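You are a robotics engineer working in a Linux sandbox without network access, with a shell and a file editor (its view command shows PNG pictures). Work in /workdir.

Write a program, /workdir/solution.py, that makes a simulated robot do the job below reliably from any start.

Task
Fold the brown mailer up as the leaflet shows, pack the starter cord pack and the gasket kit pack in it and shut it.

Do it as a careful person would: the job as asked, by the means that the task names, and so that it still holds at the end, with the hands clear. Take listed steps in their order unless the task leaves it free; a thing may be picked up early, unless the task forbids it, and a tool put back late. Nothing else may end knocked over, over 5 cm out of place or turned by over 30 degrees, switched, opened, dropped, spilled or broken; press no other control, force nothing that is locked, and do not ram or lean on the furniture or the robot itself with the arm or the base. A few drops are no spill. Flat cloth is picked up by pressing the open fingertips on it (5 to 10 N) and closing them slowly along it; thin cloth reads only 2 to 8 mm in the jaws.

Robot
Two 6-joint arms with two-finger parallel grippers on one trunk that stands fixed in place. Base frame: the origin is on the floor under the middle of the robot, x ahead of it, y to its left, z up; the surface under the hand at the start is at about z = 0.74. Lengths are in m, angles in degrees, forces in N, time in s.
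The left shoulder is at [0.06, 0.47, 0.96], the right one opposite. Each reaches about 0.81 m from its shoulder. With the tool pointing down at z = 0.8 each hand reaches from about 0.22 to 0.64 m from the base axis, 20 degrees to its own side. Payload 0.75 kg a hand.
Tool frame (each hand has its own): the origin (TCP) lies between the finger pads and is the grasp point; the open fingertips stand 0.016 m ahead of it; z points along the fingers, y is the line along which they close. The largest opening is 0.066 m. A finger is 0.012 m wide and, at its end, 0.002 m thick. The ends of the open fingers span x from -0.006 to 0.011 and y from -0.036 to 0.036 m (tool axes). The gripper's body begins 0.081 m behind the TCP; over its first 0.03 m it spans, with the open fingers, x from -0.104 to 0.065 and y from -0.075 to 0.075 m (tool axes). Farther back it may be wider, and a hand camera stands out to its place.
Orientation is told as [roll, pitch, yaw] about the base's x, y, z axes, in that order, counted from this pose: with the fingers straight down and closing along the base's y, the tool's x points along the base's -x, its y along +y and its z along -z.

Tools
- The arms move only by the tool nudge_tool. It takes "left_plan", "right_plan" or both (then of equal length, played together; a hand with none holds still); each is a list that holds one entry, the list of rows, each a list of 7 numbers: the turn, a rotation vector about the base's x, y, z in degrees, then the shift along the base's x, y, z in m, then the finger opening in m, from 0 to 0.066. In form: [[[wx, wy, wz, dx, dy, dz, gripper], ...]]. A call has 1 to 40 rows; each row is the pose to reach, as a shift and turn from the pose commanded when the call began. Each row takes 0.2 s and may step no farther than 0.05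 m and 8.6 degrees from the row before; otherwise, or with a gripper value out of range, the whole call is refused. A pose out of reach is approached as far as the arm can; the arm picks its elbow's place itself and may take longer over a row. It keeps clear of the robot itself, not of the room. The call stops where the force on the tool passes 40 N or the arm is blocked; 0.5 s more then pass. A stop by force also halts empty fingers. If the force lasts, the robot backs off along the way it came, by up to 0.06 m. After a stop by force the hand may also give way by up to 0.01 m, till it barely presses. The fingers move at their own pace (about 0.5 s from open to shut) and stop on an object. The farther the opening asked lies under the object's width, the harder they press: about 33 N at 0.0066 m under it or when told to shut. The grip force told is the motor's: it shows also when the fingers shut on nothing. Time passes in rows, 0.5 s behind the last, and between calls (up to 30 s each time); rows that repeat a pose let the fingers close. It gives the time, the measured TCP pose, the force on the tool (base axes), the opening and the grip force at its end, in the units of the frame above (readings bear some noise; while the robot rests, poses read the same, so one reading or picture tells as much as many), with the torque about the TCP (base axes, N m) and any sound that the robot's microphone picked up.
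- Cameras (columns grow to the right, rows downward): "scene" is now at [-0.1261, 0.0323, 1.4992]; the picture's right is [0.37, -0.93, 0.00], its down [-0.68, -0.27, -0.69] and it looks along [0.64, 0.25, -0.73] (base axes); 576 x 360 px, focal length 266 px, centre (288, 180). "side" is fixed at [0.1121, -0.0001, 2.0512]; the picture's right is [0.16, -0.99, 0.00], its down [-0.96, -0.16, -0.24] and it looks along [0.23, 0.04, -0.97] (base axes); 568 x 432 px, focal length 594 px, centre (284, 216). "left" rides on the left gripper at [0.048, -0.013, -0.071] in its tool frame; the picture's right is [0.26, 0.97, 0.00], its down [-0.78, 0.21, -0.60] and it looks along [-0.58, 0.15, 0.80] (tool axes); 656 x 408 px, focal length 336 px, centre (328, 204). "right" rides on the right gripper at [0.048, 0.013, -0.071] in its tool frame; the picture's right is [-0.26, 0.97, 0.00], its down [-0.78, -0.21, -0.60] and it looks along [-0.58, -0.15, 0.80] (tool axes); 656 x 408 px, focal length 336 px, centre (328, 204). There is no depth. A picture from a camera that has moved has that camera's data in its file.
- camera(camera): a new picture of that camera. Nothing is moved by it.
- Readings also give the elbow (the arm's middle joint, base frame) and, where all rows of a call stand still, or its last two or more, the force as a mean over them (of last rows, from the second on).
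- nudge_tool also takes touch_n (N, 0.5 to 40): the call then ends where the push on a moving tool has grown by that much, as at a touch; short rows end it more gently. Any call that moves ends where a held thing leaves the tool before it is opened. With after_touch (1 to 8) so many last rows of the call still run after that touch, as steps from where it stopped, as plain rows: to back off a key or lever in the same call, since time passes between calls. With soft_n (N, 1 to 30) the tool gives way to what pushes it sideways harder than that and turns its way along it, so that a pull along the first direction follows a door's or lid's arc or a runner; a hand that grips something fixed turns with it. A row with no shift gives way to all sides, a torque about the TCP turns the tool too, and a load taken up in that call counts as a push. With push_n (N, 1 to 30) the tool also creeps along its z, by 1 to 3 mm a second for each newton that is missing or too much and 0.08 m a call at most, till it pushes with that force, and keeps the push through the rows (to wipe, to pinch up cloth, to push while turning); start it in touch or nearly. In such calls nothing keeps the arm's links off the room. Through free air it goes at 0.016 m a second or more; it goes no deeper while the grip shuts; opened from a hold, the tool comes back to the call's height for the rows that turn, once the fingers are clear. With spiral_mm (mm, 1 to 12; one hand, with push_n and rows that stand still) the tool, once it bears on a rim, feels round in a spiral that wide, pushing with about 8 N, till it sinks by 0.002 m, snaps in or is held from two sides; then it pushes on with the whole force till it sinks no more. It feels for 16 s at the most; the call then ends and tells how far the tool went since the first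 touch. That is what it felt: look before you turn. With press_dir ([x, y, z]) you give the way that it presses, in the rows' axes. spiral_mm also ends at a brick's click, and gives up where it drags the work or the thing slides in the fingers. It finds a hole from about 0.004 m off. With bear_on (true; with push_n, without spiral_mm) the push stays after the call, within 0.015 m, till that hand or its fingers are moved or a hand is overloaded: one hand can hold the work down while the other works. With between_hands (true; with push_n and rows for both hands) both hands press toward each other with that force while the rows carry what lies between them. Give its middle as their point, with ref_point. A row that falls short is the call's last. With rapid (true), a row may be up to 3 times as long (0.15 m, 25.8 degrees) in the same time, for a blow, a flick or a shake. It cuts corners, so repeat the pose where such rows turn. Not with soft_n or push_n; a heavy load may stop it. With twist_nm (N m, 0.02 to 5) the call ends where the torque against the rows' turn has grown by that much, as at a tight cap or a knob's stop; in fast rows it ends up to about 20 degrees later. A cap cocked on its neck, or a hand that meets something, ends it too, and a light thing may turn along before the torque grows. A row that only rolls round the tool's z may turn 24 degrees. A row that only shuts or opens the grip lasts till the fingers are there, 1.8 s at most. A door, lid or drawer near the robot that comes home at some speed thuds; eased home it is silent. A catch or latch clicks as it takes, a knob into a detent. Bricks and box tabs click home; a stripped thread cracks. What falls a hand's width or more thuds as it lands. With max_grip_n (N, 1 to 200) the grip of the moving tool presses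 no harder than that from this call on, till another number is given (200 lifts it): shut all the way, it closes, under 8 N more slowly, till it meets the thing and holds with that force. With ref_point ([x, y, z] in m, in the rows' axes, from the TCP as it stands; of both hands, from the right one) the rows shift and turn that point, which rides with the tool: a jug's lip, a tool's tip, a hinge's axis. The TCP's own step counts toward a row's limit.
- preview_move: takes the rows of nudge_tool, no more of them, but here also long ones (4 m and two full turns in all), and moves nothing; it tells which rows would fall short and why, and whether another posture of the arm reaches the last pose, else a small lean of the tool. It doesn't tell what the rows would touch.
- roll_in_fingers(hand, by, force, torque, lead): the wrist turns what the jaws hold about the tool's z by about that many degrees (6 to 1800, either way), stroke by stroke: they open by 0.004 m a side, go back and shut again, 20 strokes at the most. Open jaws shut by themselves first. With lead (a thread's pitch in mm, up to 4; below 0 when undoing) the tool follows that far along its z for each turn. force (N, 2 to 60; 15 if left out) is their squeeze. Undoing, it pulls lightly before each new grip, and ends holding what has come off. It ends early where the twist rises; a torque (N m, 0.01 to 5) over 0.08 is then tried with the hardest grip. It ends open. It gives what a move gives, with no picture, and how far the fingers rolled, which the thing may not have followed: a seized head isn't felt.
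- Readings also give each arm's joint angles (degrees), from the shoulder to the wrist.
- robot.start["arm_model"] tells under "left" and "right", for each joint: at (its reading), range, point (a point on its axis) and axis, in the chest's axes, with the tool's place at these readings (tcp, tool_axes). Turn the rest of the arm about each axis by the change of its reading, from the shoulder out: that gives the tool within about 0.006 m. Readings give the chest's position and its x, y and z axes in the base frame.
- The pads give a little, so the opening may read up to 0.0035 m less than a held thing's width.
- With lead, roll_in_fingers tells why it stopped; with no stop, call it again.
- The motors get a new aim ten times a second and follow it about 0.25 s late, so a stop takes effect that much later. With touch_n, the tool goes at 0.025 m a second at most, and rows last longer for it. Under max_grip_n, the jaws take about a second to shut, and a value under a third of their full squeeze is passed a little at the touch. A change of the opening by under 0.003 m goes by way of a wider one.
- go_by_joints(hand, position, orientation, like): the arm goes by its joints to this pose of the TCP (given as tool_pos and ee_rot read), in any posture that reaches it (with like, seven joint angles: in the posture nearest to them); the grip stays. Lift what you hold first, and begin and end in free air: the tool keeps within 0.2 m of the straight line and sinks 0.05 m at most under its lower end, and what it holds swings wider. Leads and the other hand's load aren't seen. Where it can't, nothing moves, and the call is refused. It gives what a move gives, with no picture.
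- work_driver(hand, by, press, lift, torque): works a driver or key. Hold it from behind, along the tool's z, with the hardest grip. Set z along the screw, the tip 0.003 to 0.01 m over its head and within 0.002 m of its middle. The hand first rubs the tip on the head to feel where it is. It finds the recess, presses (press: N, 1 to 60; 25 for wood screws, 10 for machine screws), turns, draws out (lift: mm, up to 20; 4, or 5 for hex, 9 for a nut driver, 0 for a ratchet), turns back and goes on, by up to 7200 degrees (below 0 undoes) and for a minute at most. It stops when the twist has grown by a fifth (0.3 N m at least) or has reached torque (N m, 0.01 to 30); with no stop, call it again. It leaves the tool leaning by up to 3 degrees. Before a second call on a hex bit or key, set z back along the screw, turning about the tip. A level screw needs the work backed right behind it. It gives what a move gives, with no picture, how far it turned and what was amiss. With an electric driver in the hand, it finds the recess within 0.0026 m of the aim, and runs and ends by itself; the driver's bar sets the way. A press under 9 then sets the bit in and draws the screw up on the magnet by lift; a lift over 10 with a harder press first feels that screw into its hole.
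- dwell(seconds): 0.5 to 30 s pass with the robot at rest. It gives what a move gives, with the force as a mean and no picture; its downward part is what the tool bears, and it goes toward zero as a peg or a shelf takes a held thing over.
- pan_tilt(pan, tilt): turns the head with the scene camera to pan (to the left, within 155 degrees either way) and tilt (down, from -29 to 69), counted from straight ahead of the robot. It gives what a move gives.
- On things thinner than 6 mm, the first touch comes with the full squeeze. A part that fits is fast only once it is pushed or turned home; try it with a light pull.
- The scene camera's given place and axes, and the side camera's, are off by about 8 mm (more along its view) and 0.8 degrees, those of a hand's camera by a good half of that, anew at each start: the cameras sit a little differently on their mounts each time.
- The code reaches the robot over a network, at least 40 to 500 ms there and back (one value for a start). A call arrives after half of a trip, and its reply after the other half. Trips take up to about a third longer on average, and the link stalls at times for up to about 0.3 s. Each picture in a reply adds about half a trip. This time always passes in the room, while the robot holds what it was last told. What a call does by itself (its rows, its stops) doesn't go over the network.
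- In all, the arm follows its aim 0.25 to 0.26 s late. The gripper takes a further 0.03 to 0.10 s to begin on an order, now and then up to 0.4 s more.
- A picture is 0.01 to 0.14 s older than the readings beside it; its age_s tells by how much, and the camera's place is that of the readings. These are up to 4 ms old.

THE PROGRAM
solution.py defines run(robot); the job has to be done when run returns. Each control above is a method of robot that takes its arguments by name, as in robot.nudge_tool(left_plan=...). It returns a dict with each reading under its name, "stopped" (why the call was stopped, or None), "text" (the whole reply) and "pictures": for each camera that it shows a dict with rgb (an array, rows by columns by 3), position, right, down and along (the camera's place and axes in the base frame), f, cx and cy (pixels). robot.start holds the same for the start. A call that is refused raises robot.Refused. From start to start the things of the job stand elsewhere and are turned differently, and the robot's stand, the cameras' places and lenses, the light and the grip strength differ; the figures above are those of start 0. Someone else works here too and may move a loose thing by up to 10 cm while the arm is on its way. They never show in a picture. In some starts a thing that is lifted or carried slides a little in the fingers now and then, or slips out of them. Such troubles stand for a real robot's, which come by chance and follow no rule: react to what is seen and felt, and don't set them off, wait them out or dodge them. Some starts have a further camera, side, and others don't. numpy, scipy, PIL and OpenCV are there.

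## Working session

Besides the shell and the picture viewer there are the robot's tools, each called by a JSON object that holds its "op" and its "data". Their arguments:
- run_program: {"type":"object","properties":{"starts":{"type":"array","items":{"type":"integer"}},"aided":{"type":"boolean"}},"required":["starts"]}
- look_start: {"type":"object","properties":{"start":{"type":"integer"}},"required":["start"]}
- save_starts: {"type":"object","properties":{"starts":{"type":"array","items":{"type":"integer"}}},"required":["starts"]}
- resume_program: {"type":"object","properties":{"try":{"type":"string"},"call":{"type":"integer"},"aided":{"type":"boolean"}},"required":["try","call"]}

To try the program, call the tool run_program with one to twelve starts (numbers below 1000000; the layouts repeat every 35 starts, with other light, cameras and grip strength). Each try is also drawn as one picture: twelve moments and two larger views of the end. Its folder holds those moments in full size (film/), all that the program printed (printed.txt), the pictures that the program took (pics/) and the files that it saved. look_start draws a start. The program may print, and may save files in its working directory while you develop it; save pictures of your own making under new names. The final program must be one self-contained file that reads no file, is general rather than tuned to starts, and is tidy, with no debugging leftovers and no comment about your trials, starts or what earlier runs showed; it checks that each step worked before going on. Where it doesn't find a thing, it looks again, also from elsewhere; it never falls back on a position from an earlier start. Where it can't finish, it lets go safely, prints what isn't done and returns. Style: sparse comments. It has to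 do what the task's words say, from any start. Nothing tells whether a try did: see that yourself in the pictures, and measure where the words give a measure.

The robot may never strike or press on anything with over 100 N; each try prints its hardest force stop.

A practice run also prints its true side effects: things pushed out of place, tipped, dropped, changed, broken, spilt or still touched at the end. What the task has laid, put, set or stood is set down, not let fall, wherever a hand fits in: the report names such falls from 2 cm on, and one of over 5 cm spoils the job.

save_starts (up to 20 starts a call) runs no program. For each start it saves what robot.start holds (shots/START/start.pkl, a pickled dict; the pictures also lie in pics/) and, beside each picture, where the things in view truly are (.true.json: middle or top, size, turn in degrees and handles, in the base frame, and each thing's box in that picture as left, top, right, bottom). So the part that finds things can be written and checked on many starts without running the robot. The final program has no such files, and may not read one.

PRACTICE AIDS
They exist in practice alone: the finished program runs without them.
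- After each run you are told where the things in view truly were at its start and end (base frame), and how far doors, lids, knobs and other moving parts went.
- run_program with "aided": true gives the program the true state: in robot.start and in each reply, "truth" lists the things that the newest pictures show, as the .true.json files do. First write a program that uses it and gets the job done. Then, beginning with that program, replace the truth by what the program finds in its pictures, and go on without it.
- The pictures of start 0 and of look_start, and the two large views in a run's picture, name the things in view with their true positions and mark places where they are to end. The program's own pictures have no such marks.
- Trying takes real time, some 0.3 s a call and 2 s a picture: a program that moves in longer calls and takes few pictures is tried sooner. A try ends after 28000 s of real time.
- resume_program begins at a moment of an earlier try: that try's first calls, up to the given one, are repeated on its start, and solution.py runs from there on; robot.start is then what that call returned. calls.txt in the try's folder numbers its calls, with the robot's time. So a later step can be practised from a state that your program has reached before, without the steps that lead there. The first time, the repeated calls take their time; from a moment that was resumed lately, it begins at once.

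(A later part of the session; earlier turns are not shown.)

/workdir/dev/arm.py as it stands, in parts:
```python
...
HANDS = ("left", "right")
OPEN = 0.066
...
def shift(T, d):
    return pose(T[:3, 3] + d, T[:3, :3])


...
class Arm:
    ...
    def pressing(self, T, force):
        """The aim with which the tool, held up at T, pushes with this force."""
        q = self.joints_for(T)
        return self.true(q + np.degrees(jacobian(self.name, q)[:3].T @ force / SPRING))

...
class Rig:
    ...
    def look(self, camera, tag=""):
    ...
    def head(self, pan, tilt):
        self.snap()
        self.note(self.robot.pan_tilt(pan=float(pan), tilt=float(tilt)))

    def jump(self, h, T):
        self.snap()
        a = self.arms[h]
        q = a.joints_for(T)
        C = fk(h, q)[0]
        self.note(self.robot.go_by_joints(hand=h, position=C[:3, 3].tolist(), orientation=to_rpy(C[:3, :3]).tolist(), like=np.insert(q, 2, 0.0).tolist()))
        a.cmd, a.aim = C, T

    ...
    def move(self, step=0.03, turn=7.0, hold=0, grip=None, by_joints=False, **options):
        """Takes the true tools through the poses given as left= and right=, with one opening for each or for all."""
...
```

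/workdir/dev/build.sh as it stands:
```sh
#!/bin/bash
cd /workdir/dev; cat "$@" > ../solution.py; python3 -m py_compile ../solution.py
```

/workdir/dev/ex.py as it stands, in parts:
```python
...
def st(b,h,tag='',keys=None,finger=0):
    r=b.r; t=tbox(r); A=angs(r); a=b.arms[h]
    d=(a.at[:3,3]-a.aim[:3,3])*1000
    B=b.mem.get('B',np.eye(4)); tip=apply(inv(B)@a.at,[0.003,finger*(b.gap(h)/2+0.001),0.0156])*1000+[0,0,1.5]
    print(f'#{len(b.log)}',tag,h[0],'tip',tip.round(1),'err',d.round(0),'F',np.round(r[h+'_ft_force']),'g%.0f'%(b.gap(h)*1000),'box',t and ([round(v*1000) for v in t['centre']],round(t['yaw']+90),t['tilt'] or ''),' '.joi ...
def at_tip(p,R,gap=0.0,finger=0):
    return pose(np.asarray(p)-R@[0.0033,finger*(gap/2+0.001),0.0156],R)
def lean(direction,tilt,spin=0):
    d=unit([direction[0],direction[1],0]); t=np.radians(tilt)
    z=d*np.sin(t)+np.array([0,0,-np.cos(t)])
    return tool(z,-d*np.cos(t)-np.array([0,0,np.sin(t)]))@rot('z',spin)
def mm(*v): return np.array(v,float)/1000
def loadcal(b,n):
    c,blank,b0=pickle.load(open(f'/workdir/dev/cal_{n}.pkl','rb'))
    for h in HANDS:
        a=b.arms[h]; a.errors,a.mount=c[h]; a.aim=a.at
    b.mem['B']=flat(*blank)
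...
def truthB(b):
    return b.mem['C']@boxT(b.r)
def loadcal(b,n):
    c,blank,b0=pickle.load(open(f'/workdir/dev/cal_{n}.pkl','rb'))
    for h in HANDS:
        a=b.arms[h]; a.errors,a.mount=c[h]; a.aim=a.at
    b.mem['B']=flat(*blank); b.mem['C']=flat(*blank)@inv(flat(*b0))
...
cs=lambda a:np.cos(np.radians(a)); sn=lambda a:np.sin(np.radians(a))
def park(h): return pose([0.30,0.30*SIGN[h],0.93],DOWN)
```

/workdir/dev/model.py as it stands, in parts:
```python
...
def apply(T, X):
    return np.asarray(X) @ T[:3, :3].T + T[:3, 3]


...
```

{"op": "run_program", "data": {"starts": [4], "aided": true}}

```text
start 4: the program ran to its end; ended at 40 s after 20 calls; force stops 0; side effects: mailer is still touched; picture: runs/016_start4/film.png
truly, at the start (base frame, m): brown mailer middle [0.304, -0.021, 0.741], turned -88.0 degrees; starter cord pack middle [0.364, 0.355, 0.749], turned -8.0 degrees; brown mailer inside top [0.308, -0.021, 0.743], turned -88.0 degrees; gasket kit pack middle [0.498, -0.245, 0.749], turned 27.0 degrees; brown mailer left back ear middle [0.386, 0.097, 0.741], turned to 0.0 degrees (shut 90.0, open 0.0); brown mailer left inner wall middle [0.296, 0.173, 0.741], turned to 0.0 degrees (shut 90.0, open 0.0); brown mailer left wall top middle [0.297, 0.139, 0.741], turned to 0.0 degrees (shut 90.0, open 0.0); brown mailer left outer wall middle [0.299, 0.104, 0.741], turned to -0.0 degrees (shut 90.0, open 0.0); brown mailer left lid wing middle [0.474, 0.091, 0.741], turned to 0.0 degrees (shut 90.0, open 0.0); brown mailer right outer wall middle [0.309, -0.146, 0.741], turned to -0.0 degrees (shut 90.0, open 0.0); brown mailer right front ear middle [0.222, -0.14, 0.741], turned to -0.0 degrees (shut 90.0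, open 0.0); brown mailer left front ear middle [0.213, 0.09, 0.741], turned to -0.0 degrees (shut 90.0, open 0.0); brown mailer front wall middle [0.217, -0.025, 0.741], turned to 0.0 degrees (shut 90.0, open 0.0); brown mailer back wall middle [0.392, -0.017, 0.741], turned to -0.0 degrees (shut 90.0, open 0.0); brown mailer right wall top middle [0.311, -0.181, 0.741], turned to 0.0 degrees (shut 90.0, open 0.0); brown mailer right back ear middle [0.396, -0.132, 0.741], turned to 0.0 degrees (shut 90.0, open 0.0)
truly, at the end (base frame, m): brown mailer middle [0.321, -0.006, 0.741], turned -78.0 degrees; starter cord pack middle [0.364, 0.355, 0.749], turned -8.0 degrees; brown mailer inside top [0.325, -0.005, 0.743], turned -78.0 degrees; gasket kit pack middle [0.498, -0.245, 0.749], turned 27.0 degrees; brown mailer left back ear middle [0.381, 0.125, 0.742], turned to 0.0 degrees (shut 90.0, open 0.0); brown mailer right outer wall middle [0.348, -0.128, 0.742], turned to 0.5 degrees (shut 90.0, open 0.0); brown mailer left lid wing middle [0.469, 0.135, 0.742], turned to 0.1 degrees (shut 90.0, open 0.0); brown mailer front wall middle [0.236, -0.025, 0.742], turned to 0.2 degrees (shut 90.0, open 0.0); brown mailer left outer wall middle [0.294, 0.116, 0.742], turned to 0.1 degrees (shut 90.0, open 0.0); brown mailer back wall middle [0.407, 0.013, 0.741], turned to 0.0 degrees (shut 90.0, open 0.0); brown mailer left wall top middle [0.287, 0.15, 0.742], turned to -0.0 degrees (shut 90.0, open 0.0); brown mailer left inner wall middle [0.28, 0.184, 0.742], turned to -0.0 degrees (shut 90.0, open 0.0); brown mailer right front ear middle [0.261, -0.137, 0.742], turned to 0.0 degrees (shut 90.0, open 0.0); brown mailer right back ear middle [0.431, -0.099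, 0.742], turned to 0.0 degrees (shut 90.0, open 0.0); brown mailer right wall top middle [0.356, -0.162, 0.742], turned to -0.0 degrees (shut 90.0, open 0.0); brown mailer right inner wall middle [0.363, -0.195, 0.742], turned to -0.0 degrees (shut 90.0, open 0.0)
truly, parts that move: brown mailer left back ear turns from 90 (shut) to 0 (open) degrees: 0 at the start, 0 to 0.1 on the way, 0 at the end; brown mailer left inner wall turns from 90 (shut) to 0 (open) degrees: 0 at the start, 0 to 0 on the way, -0 at the end; brown mailer left wall top turns from 90 (shut) to 0 (open) degrees: 0 at the start, 0 to 0 on the way, -0 at the end; brown mailer left outer wall turns from 90 (shut) to 0 (open) degrees: -0 at the start, -0 to 0.1 on the way, 0.1 at the end; brown mailer left lid wing turns from 90 (shut) to 0 (open) degrees: 0 at the start, 0 to 0.1 on the way, 0.1 at the end; brown mailer right outer wall turns from 90 (shut) to 0 (open) degrees: -0 at the start, -0 to 0.5 on the way, 0.5 at the end; brown mailer right front ear turns from 90 (shut) to 0 (open) degrees: -0 at the start, -0 to -0 on the way, 0 at the end; brown mailer left front ear turns from 90 (shut) to 0 (open) degrees: -0 at the start, -0 to -0 on the way, 0 at the end
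```

```bash
cd /workdir/runs/016_start4 && cat out.txt; tail -3 printed.txt
```

```text
#7 pressed l tip [10.7 74.1  2.9] err [ 5. -8.  9.] F [  7. -11.  10.] g0 box ([304, -21, 741], 2, '')  
#8 dragged l tip [-3.8 98.6  3. ] err [ 5. -4.  8.] F [ 8. -9.  0.] g0 box ([319, 0, 741], 15, '')  
#8 dragged r tip [ 48.7 -47.5   2.4] err [-0.  2.  9.] F [-11. -13.  14.] g0 box ([319, 0, 741], 15, '')  
[ 0.32056229 -0.0022284  15.4668577 ]
#12 hold r tip [ -1.8 -32.2   2.2] err [ 7. 11. 17.] F [ 9. 15. 15.] g0 box ([319, -1, 741], 16, '')  
#13 above l tip [ 86.3 152.2  10.3] err [-1. -1.  0.] F [ 3. -0.  3.] g66 box ([318, -1, 741], 16, '')  
#14 pushed l tip [ 92.5 138.6   3.6] err [5. 4. 3.] F [-2.  7. -2.] g66 box ([319, -3, 741], 15, '')  
#15 arc l tip [ 86.  133.6  19.5] err [-1.  0. -2.] F [ 6. -3. -8.] g66 box ([319, -3, 741], 15, '')  
#16 under l tip [ 92.  134.7   3.7] err [3. 7. 0.] F [-13.  14.   8.] g66 box ([320, -5, 741], 14, '')  
#17 raised l tip [ 93.4 112.1  17.5] err [-0.  1. -2.] F [-4.  1. -7.] g65 box ([321, -6, 741], 12, '')  
#18 gripped l tip [ 93.  109.4  21. ] err [-1.  0.  0.] F [ 4. -2.  2.] g0 box ([321, -6, 741], 12, '')  
0.0003 20.5
```

```bash
cd /workdir/dev && cat > e9.py <<'E'
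def go(b,robot):
    loadcal(b,4); B=b.mem['B']
    L,Rr=b.arms['left'],b.arms['right']
    b.head(0,55); b.look('side')
    for h in HANDS: b.jump(h,park(h))
    P=lambda x,y,z: apply(B,mm(x,y,z-1.5))
    Rh=lean([0.4,1],20,180)
    b.move(left=at_tip(P(85,155,50),lean([0,-1],20),OPEN,1),right=at_tip(P(75,-40,50),Rh),grip={'right':0,'left':OPEN},by_joints=True,step=0.045)
    T=at_tip(P(75,-40,3),Rh)
    b.move(right=shift(T,[0,0,.012])); b.move(right=[T,Rr.pressing(T,[0,0,-14])],step=0.005); st(b,'right','hold')
    for tilt,F in ((8,3),(8,7),(18,3),(18,7),(30,3),(30,7),(45,3),(45,7)):
        B=b.mem['B']=truthB(b)
        R=lean(B[:3,:3]@[0,-1,0],tilt)
        T=lambda y,z,f=(0,0,0),x=82: L.pressing(at_tip(P(x,y,z),R,OPEN,1),B[:3,:3]@np.array(f))
        b.move(left=[T(151,25),T(151,8)],step=0.01)
        b.move(left=[T(151,0.5),T(151,0.5,(0,0,-3)),T(142.5,0.5,(0,-2,-3)),T(142.5,0.5,(0,-F-1,-3))],step=0.004); st(b,'left',f'T{tilt} F{F} pushed',finger=1)
        b.move(left=[T(91+51.5*cs(a),1+51.5*sn(a),(0,-F,1)) for a in (4,8,12,16)],step=0.003); st(b,'left',f'   arc',finger=1)
        b.move(left=[T(155,16),T(155,30),T(132,30),T(132,4),T(132,4,(0,0,-3)),T(132,25)],step=0.012)
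E
./build.sh kin.py model.py see.py arm.py ex.py e9.py
```

```text
(no output)
```

{"op": "run_program", "data": {"starts": [4], "aided": true}}

```text
start 4: the program ran to its end; ended at 98 s after 39 calls; force stops 0; side effects: mailer back is still touched; picture: runs/017_start4/film.png
truly, at the start (base frame, m): brown mailer middle [0.304, -0.021, 0.741], turned -88.0 degrees; starter cord pack middle [0.364, 0.355, 0.749], turned -8.0 degrees; brown mailer inside top [0.308, -0.021, 0.743], turned -88.0 degrees; gasket kit pack middle [0.498, -0.245, 0.749], turned 27.0 degrees; brown mailer left back ear middle [0.386, 0.097, 0.741], turned to 0.0 degrees (shut 90.0, open 0.0); brown mailer left inner wall middle [0.296, 0.173, 0.741], turned to 0.0 degrees (shut 90.0, open 0.0); brown mailer left wall top middle [0.297, 0.139, 0.741], turned to 0.0 degrees (shut 90.0, open 0.0); brown mailer left outer wall middle [0.299, 0.104, 0.741], turned to -0.0 degrees (shut 90.0, open 0.0); brown mailer left lid wing middle [0.474, 0.091, 0.741], turned to 0.0 degrees (shut 90.0, open 0.0); brown mailer right outer wall middle [0.309, -0.146, 0.741], turned to -0.0 degrees (shut 90.0, open 0.0); brown mailer right front ear middle [0.222, -0.14, 0.741], turned to -0.0 degrees (shut 90.0, open 0.0); brown mailer left front ear middle [0.213, 0.09, 0.741], turned to -0.0 degrees (shut 90.0, open 0.0); brown mailer front wall middle [0.217, -0.025, 0.741], turned to 0.0 degrees (shut 90.0, open 0.0); brown mailer back wall middle [0.392, -0.017, 0.741], turned to -0.0 degrees (shut 90.0, open 0.0); brown mailer right wall top middle [0.311, -0.181, 0.741], turned to 0.0 degrees (shut 90.0, open 0.0); brown mailer right back ear middle [0.396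, -0.132, 0.741], turned to 0.0 degrees (shut 90.0, open 0.0)
truly, at the end (base frame, m): brown mailer middle [0.305, -0.025, 0.742], turned -89.0 degrees; starter cord pack middle [0.364, 0.355, 0.749], turned -8.0 degrees; brown mailer inside top [0.309, -0.025, 0.743], turned -89.0 degrees; gasket kit pack middle [0.498, -0.245, 0.749], turned 27.0 degrees; brown mailer back wall middle [0.393, -0.024, 0.741], turned to 0.0 degrees (shut 90.0, open 0.0); brown mailer left back ear middle [0.389, 0.091, 0.743], turned to 2.5 degrees (shut 90.0, open 0.0); brown mailer right back ear middle [0.393, -0.138, 0.742], turned to 0.1 degrees (shut 90.0, open 0.0); brown mailer left outer wall middle [0.303, 0.1, 0.742], turned to 0.2 degrees (shut 90.0, open 0.0); brown mailer left wall top middle [0.302, 0.135, 0.742], turned to -0.0 degrees (shut 90.0, open 0.0); brown mailer right outer wall middle [0.307, -0.15, 0.742], turned to 0.1 degrees (shut 90.0, open 0.0); brown mailer left lid wing middle [0.478, 0.083, 0.742], turned to 0.0 degrees (shut 90.0, open 0.0); brown mailer lid middle [0.479, -0.022, 0.741], turned to 0.0 degrees (shut 90.0, open 0.0); brown mailer right lid wing middle [0.481, -0.127, 0.742], turned to 0.1 degrees (shut 90.0, open 0.0); brown mailer left inner wall middle [0.301, 0.169, 0.742], turned to -0.0 degrees (shut 90.0, open 0.0); brown mailer right wall top middle [0.307, -0.185, 0.742], turned to -0.0 degrees (shut 90.0, open 0.0); brown mailer right inner wall middle [0.308, -0.219, 0.742], turned to -0.0 degrees (shut 90.0, open 0.0)
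truly, parts that move: brown mailer left back ear turns from 90 (shut) to 0 (open) degrees: 0 at the start, 0 to 17.4 on the way, 2.5 at the end; brown mailer left inner wall turns from 90 (shut) to 0 (open) degrees: 0 at the start, 0 to 0 on the way, -0 at the end; brown mailer left wall top turns from 90 (shut) to 0 (open) degrees: 0 at the start, 0 to 0 on the way, -0 at the end; brown mailer left outer wall turns from 90 (shut) to 0 (open) degrees: -0 at the start, -0 to 0.3 on the way, 0.2 at the end; brown mailer left lid wing turns from 90 (shut) to 0 (open) degrees: 0 at the start, 0 to 0 on the way, 0 at the end; brown mailer right outer wall turns from 90 (shut) to 0 (open) degrees: -0 at the start, -0 to 0.1 on the way, 0.1 at the end; brown mailer right front ear turns from 90 (shut) to 0 (open) degrees: -0 at the start, -0 to -0 on the way, -0 at the end; brown mailer left front ear turns from 90 (shut) to 0 (open) degrees: -0 at the start, -0 to -0 on the way, -0 at the end
```

```bash
cd /workdir/runs/017_start4 && cat out.txt; tail -3 printed.txt
```

```text
#7 hold r tip [ 72.8 -42.4   2.2] err [ 9. 11. 19.] F [ 4.  6. 14.] g0 box ([304, -22, 742], 2, '')  
#9 T8 F3 pushed l tip [ 81.2 140.7   0.4] err [2. 4. 1.] F [-3.  9.  1.] g66 box ([303, -23, 742], 2, '')  
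#10    arc l tip [ 81.8 139.5  12.2] err [ 0.  6. -6.] F [-0.  5. -7.] g66 box ([303, -23, 742], 2, '') bearL=13 
#13 T8 F7 pushed l tip [ 82.7 139.    0.5] err [ 5. 11. -1.] F [ 1. 11. -2.] g66 box ([304, -24, 742], 2, '')  
#14    arc l tip [ 83.  137.9  12.2] err [ 3. 12. -9.] F [-2. 11. -7.] g66 box ([304, -25, 742], 2, '') bearL=13 
#17 T18 F3 pushed l tip [ 81.  140.9   1.5] err [2. 3. 2.] F [-7. 12.  3.] g66 box ([304, -25, 742], 2, '')  
#18    arc l tip [ 80.3 135.   16.3] err [-1.  1. -2.] F [-1.  2. -7.] g66 box ([304, -25, 742], 2, '') bearL=1 
#21 T18 F7 pushed l tip [ 82.3 140.5   1.2] err [ 4.  9. -1.] F [-1. 11. -2.] g66 box ([304, -25, 742], 2, '')  
#22    arc l tip [ 78.8 127.8  19.8] err [-1.  1. -1.] F [-1.  1. -6.] g66 box ([304, -25, 742], 2, '')  
#25 T30 F3 pushed l tip [ 78.8 142.1   1.1] err [1. 3. 2.] F [-8. 11.  3.] g66 box ([304, -25, 742], 2, '')  
#26    arc l tip [ 79.6 135.9  16.9] err [-1.  0. -1.] F [-1.  0. -7.] g66 box ([304, -25, 742], 2, '') bearL=1 
#29 T30 F7 pushed l tip [ 79.5 140.3   1.9] err [4. 7. 0.] F [ 1. 10. -2.] g66 box ([304, -25, 742], 2, '')  
#30    arc l tip [ 80.6 138.1  15.2] err [ 2.  8. -6.] F [-2.  9. -6.] g66 box ([304, -25, 742], 2, '') bearL=14 
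#33 T45 F3 pushed l tip [ 79.9 141.5   1.7] err [2. 2. 3.] F [-6.  8.  4.] g66 box ([304, -25, 742], 2, '')  
#34    arc l tip [ 80.1 139.4  14.6] err [ 1.  4. -4.] F [-1.  6. -7.] g66 box ([304, -25, 742], 1, '') bearL=14 
#37 T45 F7 pushed l tip [ 80.  141.2   2.3] err [6. 8. 1.] F [-1. 11. -4.] g66 box ([304, -25, 742], 1, '') bearL=1 
#38    arc l tip [ 81.6 138.   17. ] err [ 6.  8. -4.] F [ 1.  9. -5.] g66 box ([305, -25, 742], 1, '') bearL=17 
```

```bash
cd /workdir/dev; ls -la; cat kin.py model.py
```

```text
total 180
drwxr-xr-x 2 agent agent 4096 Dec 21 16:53 .
drwxr-xr-x 8 agent agent 4096 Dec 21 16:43 ..
-rw-r--r-- 1 agent agent  805 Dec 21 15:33 an.py
-rw-r--r-- 1 agent agent 9094 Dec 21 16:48 arm.py
-rw-r--r-- 1 agent agent 4790 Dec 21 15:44 bot.py
-rwxr-xr-x 1 agent agent   93 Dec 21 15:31 build.sh
-rw-r--r-- 1 agent agent  857 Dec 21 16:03 cal_2.pkl
-rw-r--r-- 1 agent agent  857 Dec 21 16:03 cal_4.pkl
-rw-r--r-- 1 agent agent  896 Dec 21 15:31 e1.py
-rw-r--r-- 1 agent agent 1576 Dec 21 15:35 e2.py
-rw-r--r-- 1 agent agent 1104 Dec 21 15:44 e3.py
-rw-r--r-- 1 agent agent 1421 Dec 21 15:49 e4.py
-rw-r--r-- 1 agent agent 1293 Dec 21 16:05 e5.py
-rw-r--r-- 1 agent agent 2473 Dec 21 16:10 e6.py
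-rw-r--r-- 1 agent agent 1161 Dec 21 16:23 e7.py
-rw-r--r-- 1 agent agent 3171 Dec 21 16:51 e8.py
-rw-r--r-- 1 agent agent 1200 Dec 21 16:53 e9.py
-rw-r--r-- 1 agent agent 2448 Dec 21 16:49 ex.py
-rw-r--r-- 1 agent agent 2392 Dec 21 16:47 geo.py
-rw-r--r-- 1 agent agent 2233 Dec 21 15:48 kin.py
-rw-r--r-- 1 agent agent  193 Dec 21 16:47 lib.py
-rw-r--r-- 1 agent agent 3573 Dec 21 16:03 model.py
-rw-r--r-- 1 agent agent    6 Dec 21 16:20 resume.txt
-rw-r--r-- 1 agent agent 5829 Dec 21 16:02 see.py
-rw-r--r-- 1 agent agent  823 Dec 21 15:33 sheet.py
-rw-r--r-- 1 agent agent  619 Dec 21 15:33 t1.py
-rw-r--r-- 1 agent agent 1855 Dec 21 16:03 t10.py
-rw-r--r-- 1 agent agent 1662 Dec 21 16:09 t11.py
-rw-r--r-- 1 agent agent  991 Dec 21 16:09 t12.py
-rw-r--r-- 1 agent agent  647 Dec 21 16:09 t13.py
-rw-r--r-- 1 agent agent  595 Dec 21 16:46 t14.py
-rw-r--r-- 1 agent agent  706 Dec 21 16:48 t15.py
-rw-r--r-- 1 agent agent 2969 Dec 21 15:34 t2.py
-rw-r--r-- 1 agent agent 1017 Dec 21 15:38 t3.py
-rw-r--r-- 1 agent agent 1548 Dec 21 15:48 t4.py
-rw-r--r-- 1 agent agent 1005 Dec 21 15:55 t5.py
-rw-r--r-- 1 agent agent 1040 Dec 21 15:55 t6.py
-rw-r--r-- 1 agent agent 1633 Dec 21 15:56 t7.py
-rw-r--r-- 1 agent agent 3947 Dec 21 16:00 t8.py
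-rw-r--r-- 1 agent agent 2229 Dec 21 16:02 t9.py
import numpy as np
from scipy.spatial.transform import Rotation as Rot

DOWN = np.diag([-1.0, 1.0, -1.0])
SIGN = {"left": 1.0, "right": -1.0}
UPPER, FORE, HAND = np.hypot(0.3, 0.06), 0.3, 0.2
KINK = np.degrees(np.arctan2(0.06, 0.3))


def unit(v):
    v = np.asarray(v, float)
    return v / np.linalg.norm(v)


def rot(axis, deg):
    axis = np.eye(3)["xyz".index(axis)] if isinstance(axis, str) else unit(axis)
    return Rot.from_rotvec(axis * np.radians(deg)).as_matrix()


def from_rpy(rpy):
    return Rot.from_euler("xyz", rpy, degrees=True).as_matrix() @ DOWN


def to_rpy(R):
    return Rot.from_matrix(R @ DOWN).as_euler("xyz", degrees=True)


def pose(p, R):
    T = np.eye(4)
    T[:3, :3], T[:3, 3] = R, p
    return T


def shoulder(hand):
    return np.array([0.06, 0.47 * SIGN[hand], 0.96])


def fk(hand, q):
    s = -SIGN[hand]
    R1 = rot("z", s * q[0])
    R2 = R1 @ rot("y", q[1])
    e = shoulder(hand) + R2 @ [0.06, 0, 0.3]
    R3 = R2 @ rot("y", q[2])
    w = e + R3 @ [0, 0, FORE]
    R6 = R3 @ rot("z", s * q[3]) @ rot("y", q[4]) @ rot("z", s * q[5])
    return pose(w + R6 @ [0, 0, HAND], R6), e, w


def ik(hand, T, flip=False):
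    s = -SIGN[hand]
    d = T[:3, 3] - HAND * T[:3, 2] - shoulder(hand)
    r, L = np.hypot(d[0], d[1]), np.linalg.norm(d)
    if L >= UPPER + FORE:
        return None
    q1 = s * np.degrees(np.arctan2(d[1], d[0]))
    a = np.degrees(np.arccos((UPPER**2 + L**2 - FORE**2) / (2 * UPPER * L)))
    b = np.degrees(np.arccos((L**2 - UPPER**2 - FORE**2) / (2 * UPPER * FORE)))
    q2 = np.degrees(np.arctan2(r, d[2])) - a - KINK
    q3 = b + KINK
    W = (rot("z", s * q1) @ rot("y", q2 + q3)).T @ T[:3, :3]
    u, v, w = Rot.from_matrix(W).as_euler("ZYZ", degrees=True)
    if flip:
        u, v, w = u - 180 * np.sign(u), -v, w - 180 * np.sign(w)
    return np.array([q1, q2, q3, s * u, v, s * w])


def jacobian(hand, q):
    s = -SIGN[hand]
    T, e, w = fk(hand, q)
    R1 = rot("z", s * q[0])
    R3 = R1 @ rot("y", q[1] + q[2])
    axes = [np.array([0, 0, s]), R1[:, 1], R1[:, 1], s * R3[:, 2], (R3 @ rot("z", s * q[3]))[:, 1], s * T[:3, 2]]
    at = [shoulder(hand)] * 2 + [e, w, w, w]
    return np.array([[*np.cross(a, T[:3, 3] - p), *a] for a, p in zip(axes, at)]).T
import cv2

THICK = 0.003


def _mirror(pts):
    return [(x, -y) for x, y in pts[::-1]]


def _panels():
    # name: parent, a point on the crease, its axis, outline in the flat blank (mm)
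    notch = [(-119.5 + 10 * np.cos(a), 10 * np.sin(a)) for a in np.radians([90, 54, 18, -18, -54, -90])]
    corner = [(263.5 + 22 * np.sin(a), 55 + 22 * np.cos(a)) for a in np.radians([0, 22.5, 45, 67.5, 90])]
    P = {
        "base": (None, None, None, [(-56.5, -93.2), (56.5, -93.2), (56.5, 93.2), (-56.5, 93.2)]),
        "front": ("base", (-56.5, 0), (0, 1, 0), [(-56.5, -90), (-56.5, 90), (-119.5, 90)] + notch + [(-119.5, -90)]),
        "back": ("base", (56.5, 0), (0, -1, 0), [(56.5, -90), (119.6, -90), (119.6, 90), (56.5, 90)]),
        "lid": ("back", (119.6, 0), (0, -1, 0), [(119.6, -82), (229.3, -82), (229.3, 82), (119.6, 82)]),
        "tuck": ("lid", (229.3, 0), (0, -1, 0), [(229.3, -77)] + _mirror(corner)[::-1] + corner[::-1] + [(229.3, 77)]),
    }
    ear = [(59.5, 90), (117.3, 90), (115.5, 116), (101, 141.5), (62.8, 141.5), (59.5, 138)]
    sides = {
        "fear": ("front", 90, [(-x, y) for x, y in ear[::-1]]),
        "bear": ("back", 90, ear),
        "outer": ("base", 93.2, [(-57.5, 93.2), (57.5, 93.2), (57.5, 156.3), (-57.5, 156.3)]),
        "top": ("outer", 156.3, [(-53.4, 156.3), (53.4, 156.3), (53.4, 163.2), (-53.4, 163.2)]),
        "inner": ("top", 163.2, [(-53.4, 163.2), (53.4, 163.2), (50.5, 223.4), (-50.5, 223.4)]),
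        "wing": ("lid", 82, [(121.5, 82), (221.5, 82), (203, 135), (168, 135), (152, 125.7), (136, 112), (125, 96)]),
    }
    for name, (parent, y, pts) in sides.items():
        for side, s in (("L", 1), ("R", -1)):
            P[name + side] = (parent + side if parent in sides else parent, (0, s * y), (s, 0, 0), pts if s > 0 else _mirror(pts))
    out = {}
    for k, (parent, at, axis, pts) in P.items():
        pts = np.array(pts, float) / 1000
        if np.sum(pts[:, 0] * np.roll(pts[:, 1], -1) - pts[:, 1] * np.roll(pts[:, 0], -1)) < 0:
            pts = pts[::-1]
        out[k] = (parent, at and np.array([*at, 0.0]) / 1000, axis, np.column_stack([pts, np.zeros(len(pts))]))
    return out


PANELS = _panels()
SLOTS = [np.array([(x + dx, y + dy, 0) for dx, dy in ((-12, -2.3), (-12, 2.3), (12, 2.3), (12, -2.3))]) / 1000 for x in (-30, 30) for y in (-86.4, 86.4)]


def fold(angles):
    T = {"base": np.eye(4)}
    for k, (parent, at, axis, _) in PANELS.items():
        if parent:
            R = rot(axis, angles.get(k, 0.0))
            T[k] = T[parent] @ pose(at - R @ at, R)
    return T


def apply(T, X):
    return np.asarray(X) @ T[:3, :3].T + T[:3, 3]


def inv(T):
    return pose(-T[:3, :3].T @ T[:3, 3], T[:3, :3].T)


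def twist(v):
    return pose(v[3:6], Rot.from_rotvec(v[:3]).as_matrix())


def rim_points(spacing=0.004):
    X, N, K = [], [], []
    polys = [(k, p[3]) for k, p in PANELS.items()]
    flat = [(p[:, :2] * 1000).astype(np.float32) for _, p in polys]
    for k, pts in polys + [("base", s) for s in SLOTS]:
        slot = any(pts is s for s in SLOTS)
        for a, b in zip(pts, np.roll(pts, -1, 0)):
            L = np.linalg.norm(b - a)
            n = np.array([b[1] - a[1], a[0] - b[0], 0]) / L
            m = max(1, int(L / spacing))
            for t in (np.arange(m) + 0.5) / m:
                x = a + t * (b - a)
                if slot or all(cv2.pointPolygonTest(f, tuple((x + d * n)[:2] * 1000), False) < 0 for f in flat for d in (0.001, 0.004)):
                    X.append(x), N.append(n), K.append(k)
    return np.array(X), np.array(N), np.array(K)
```

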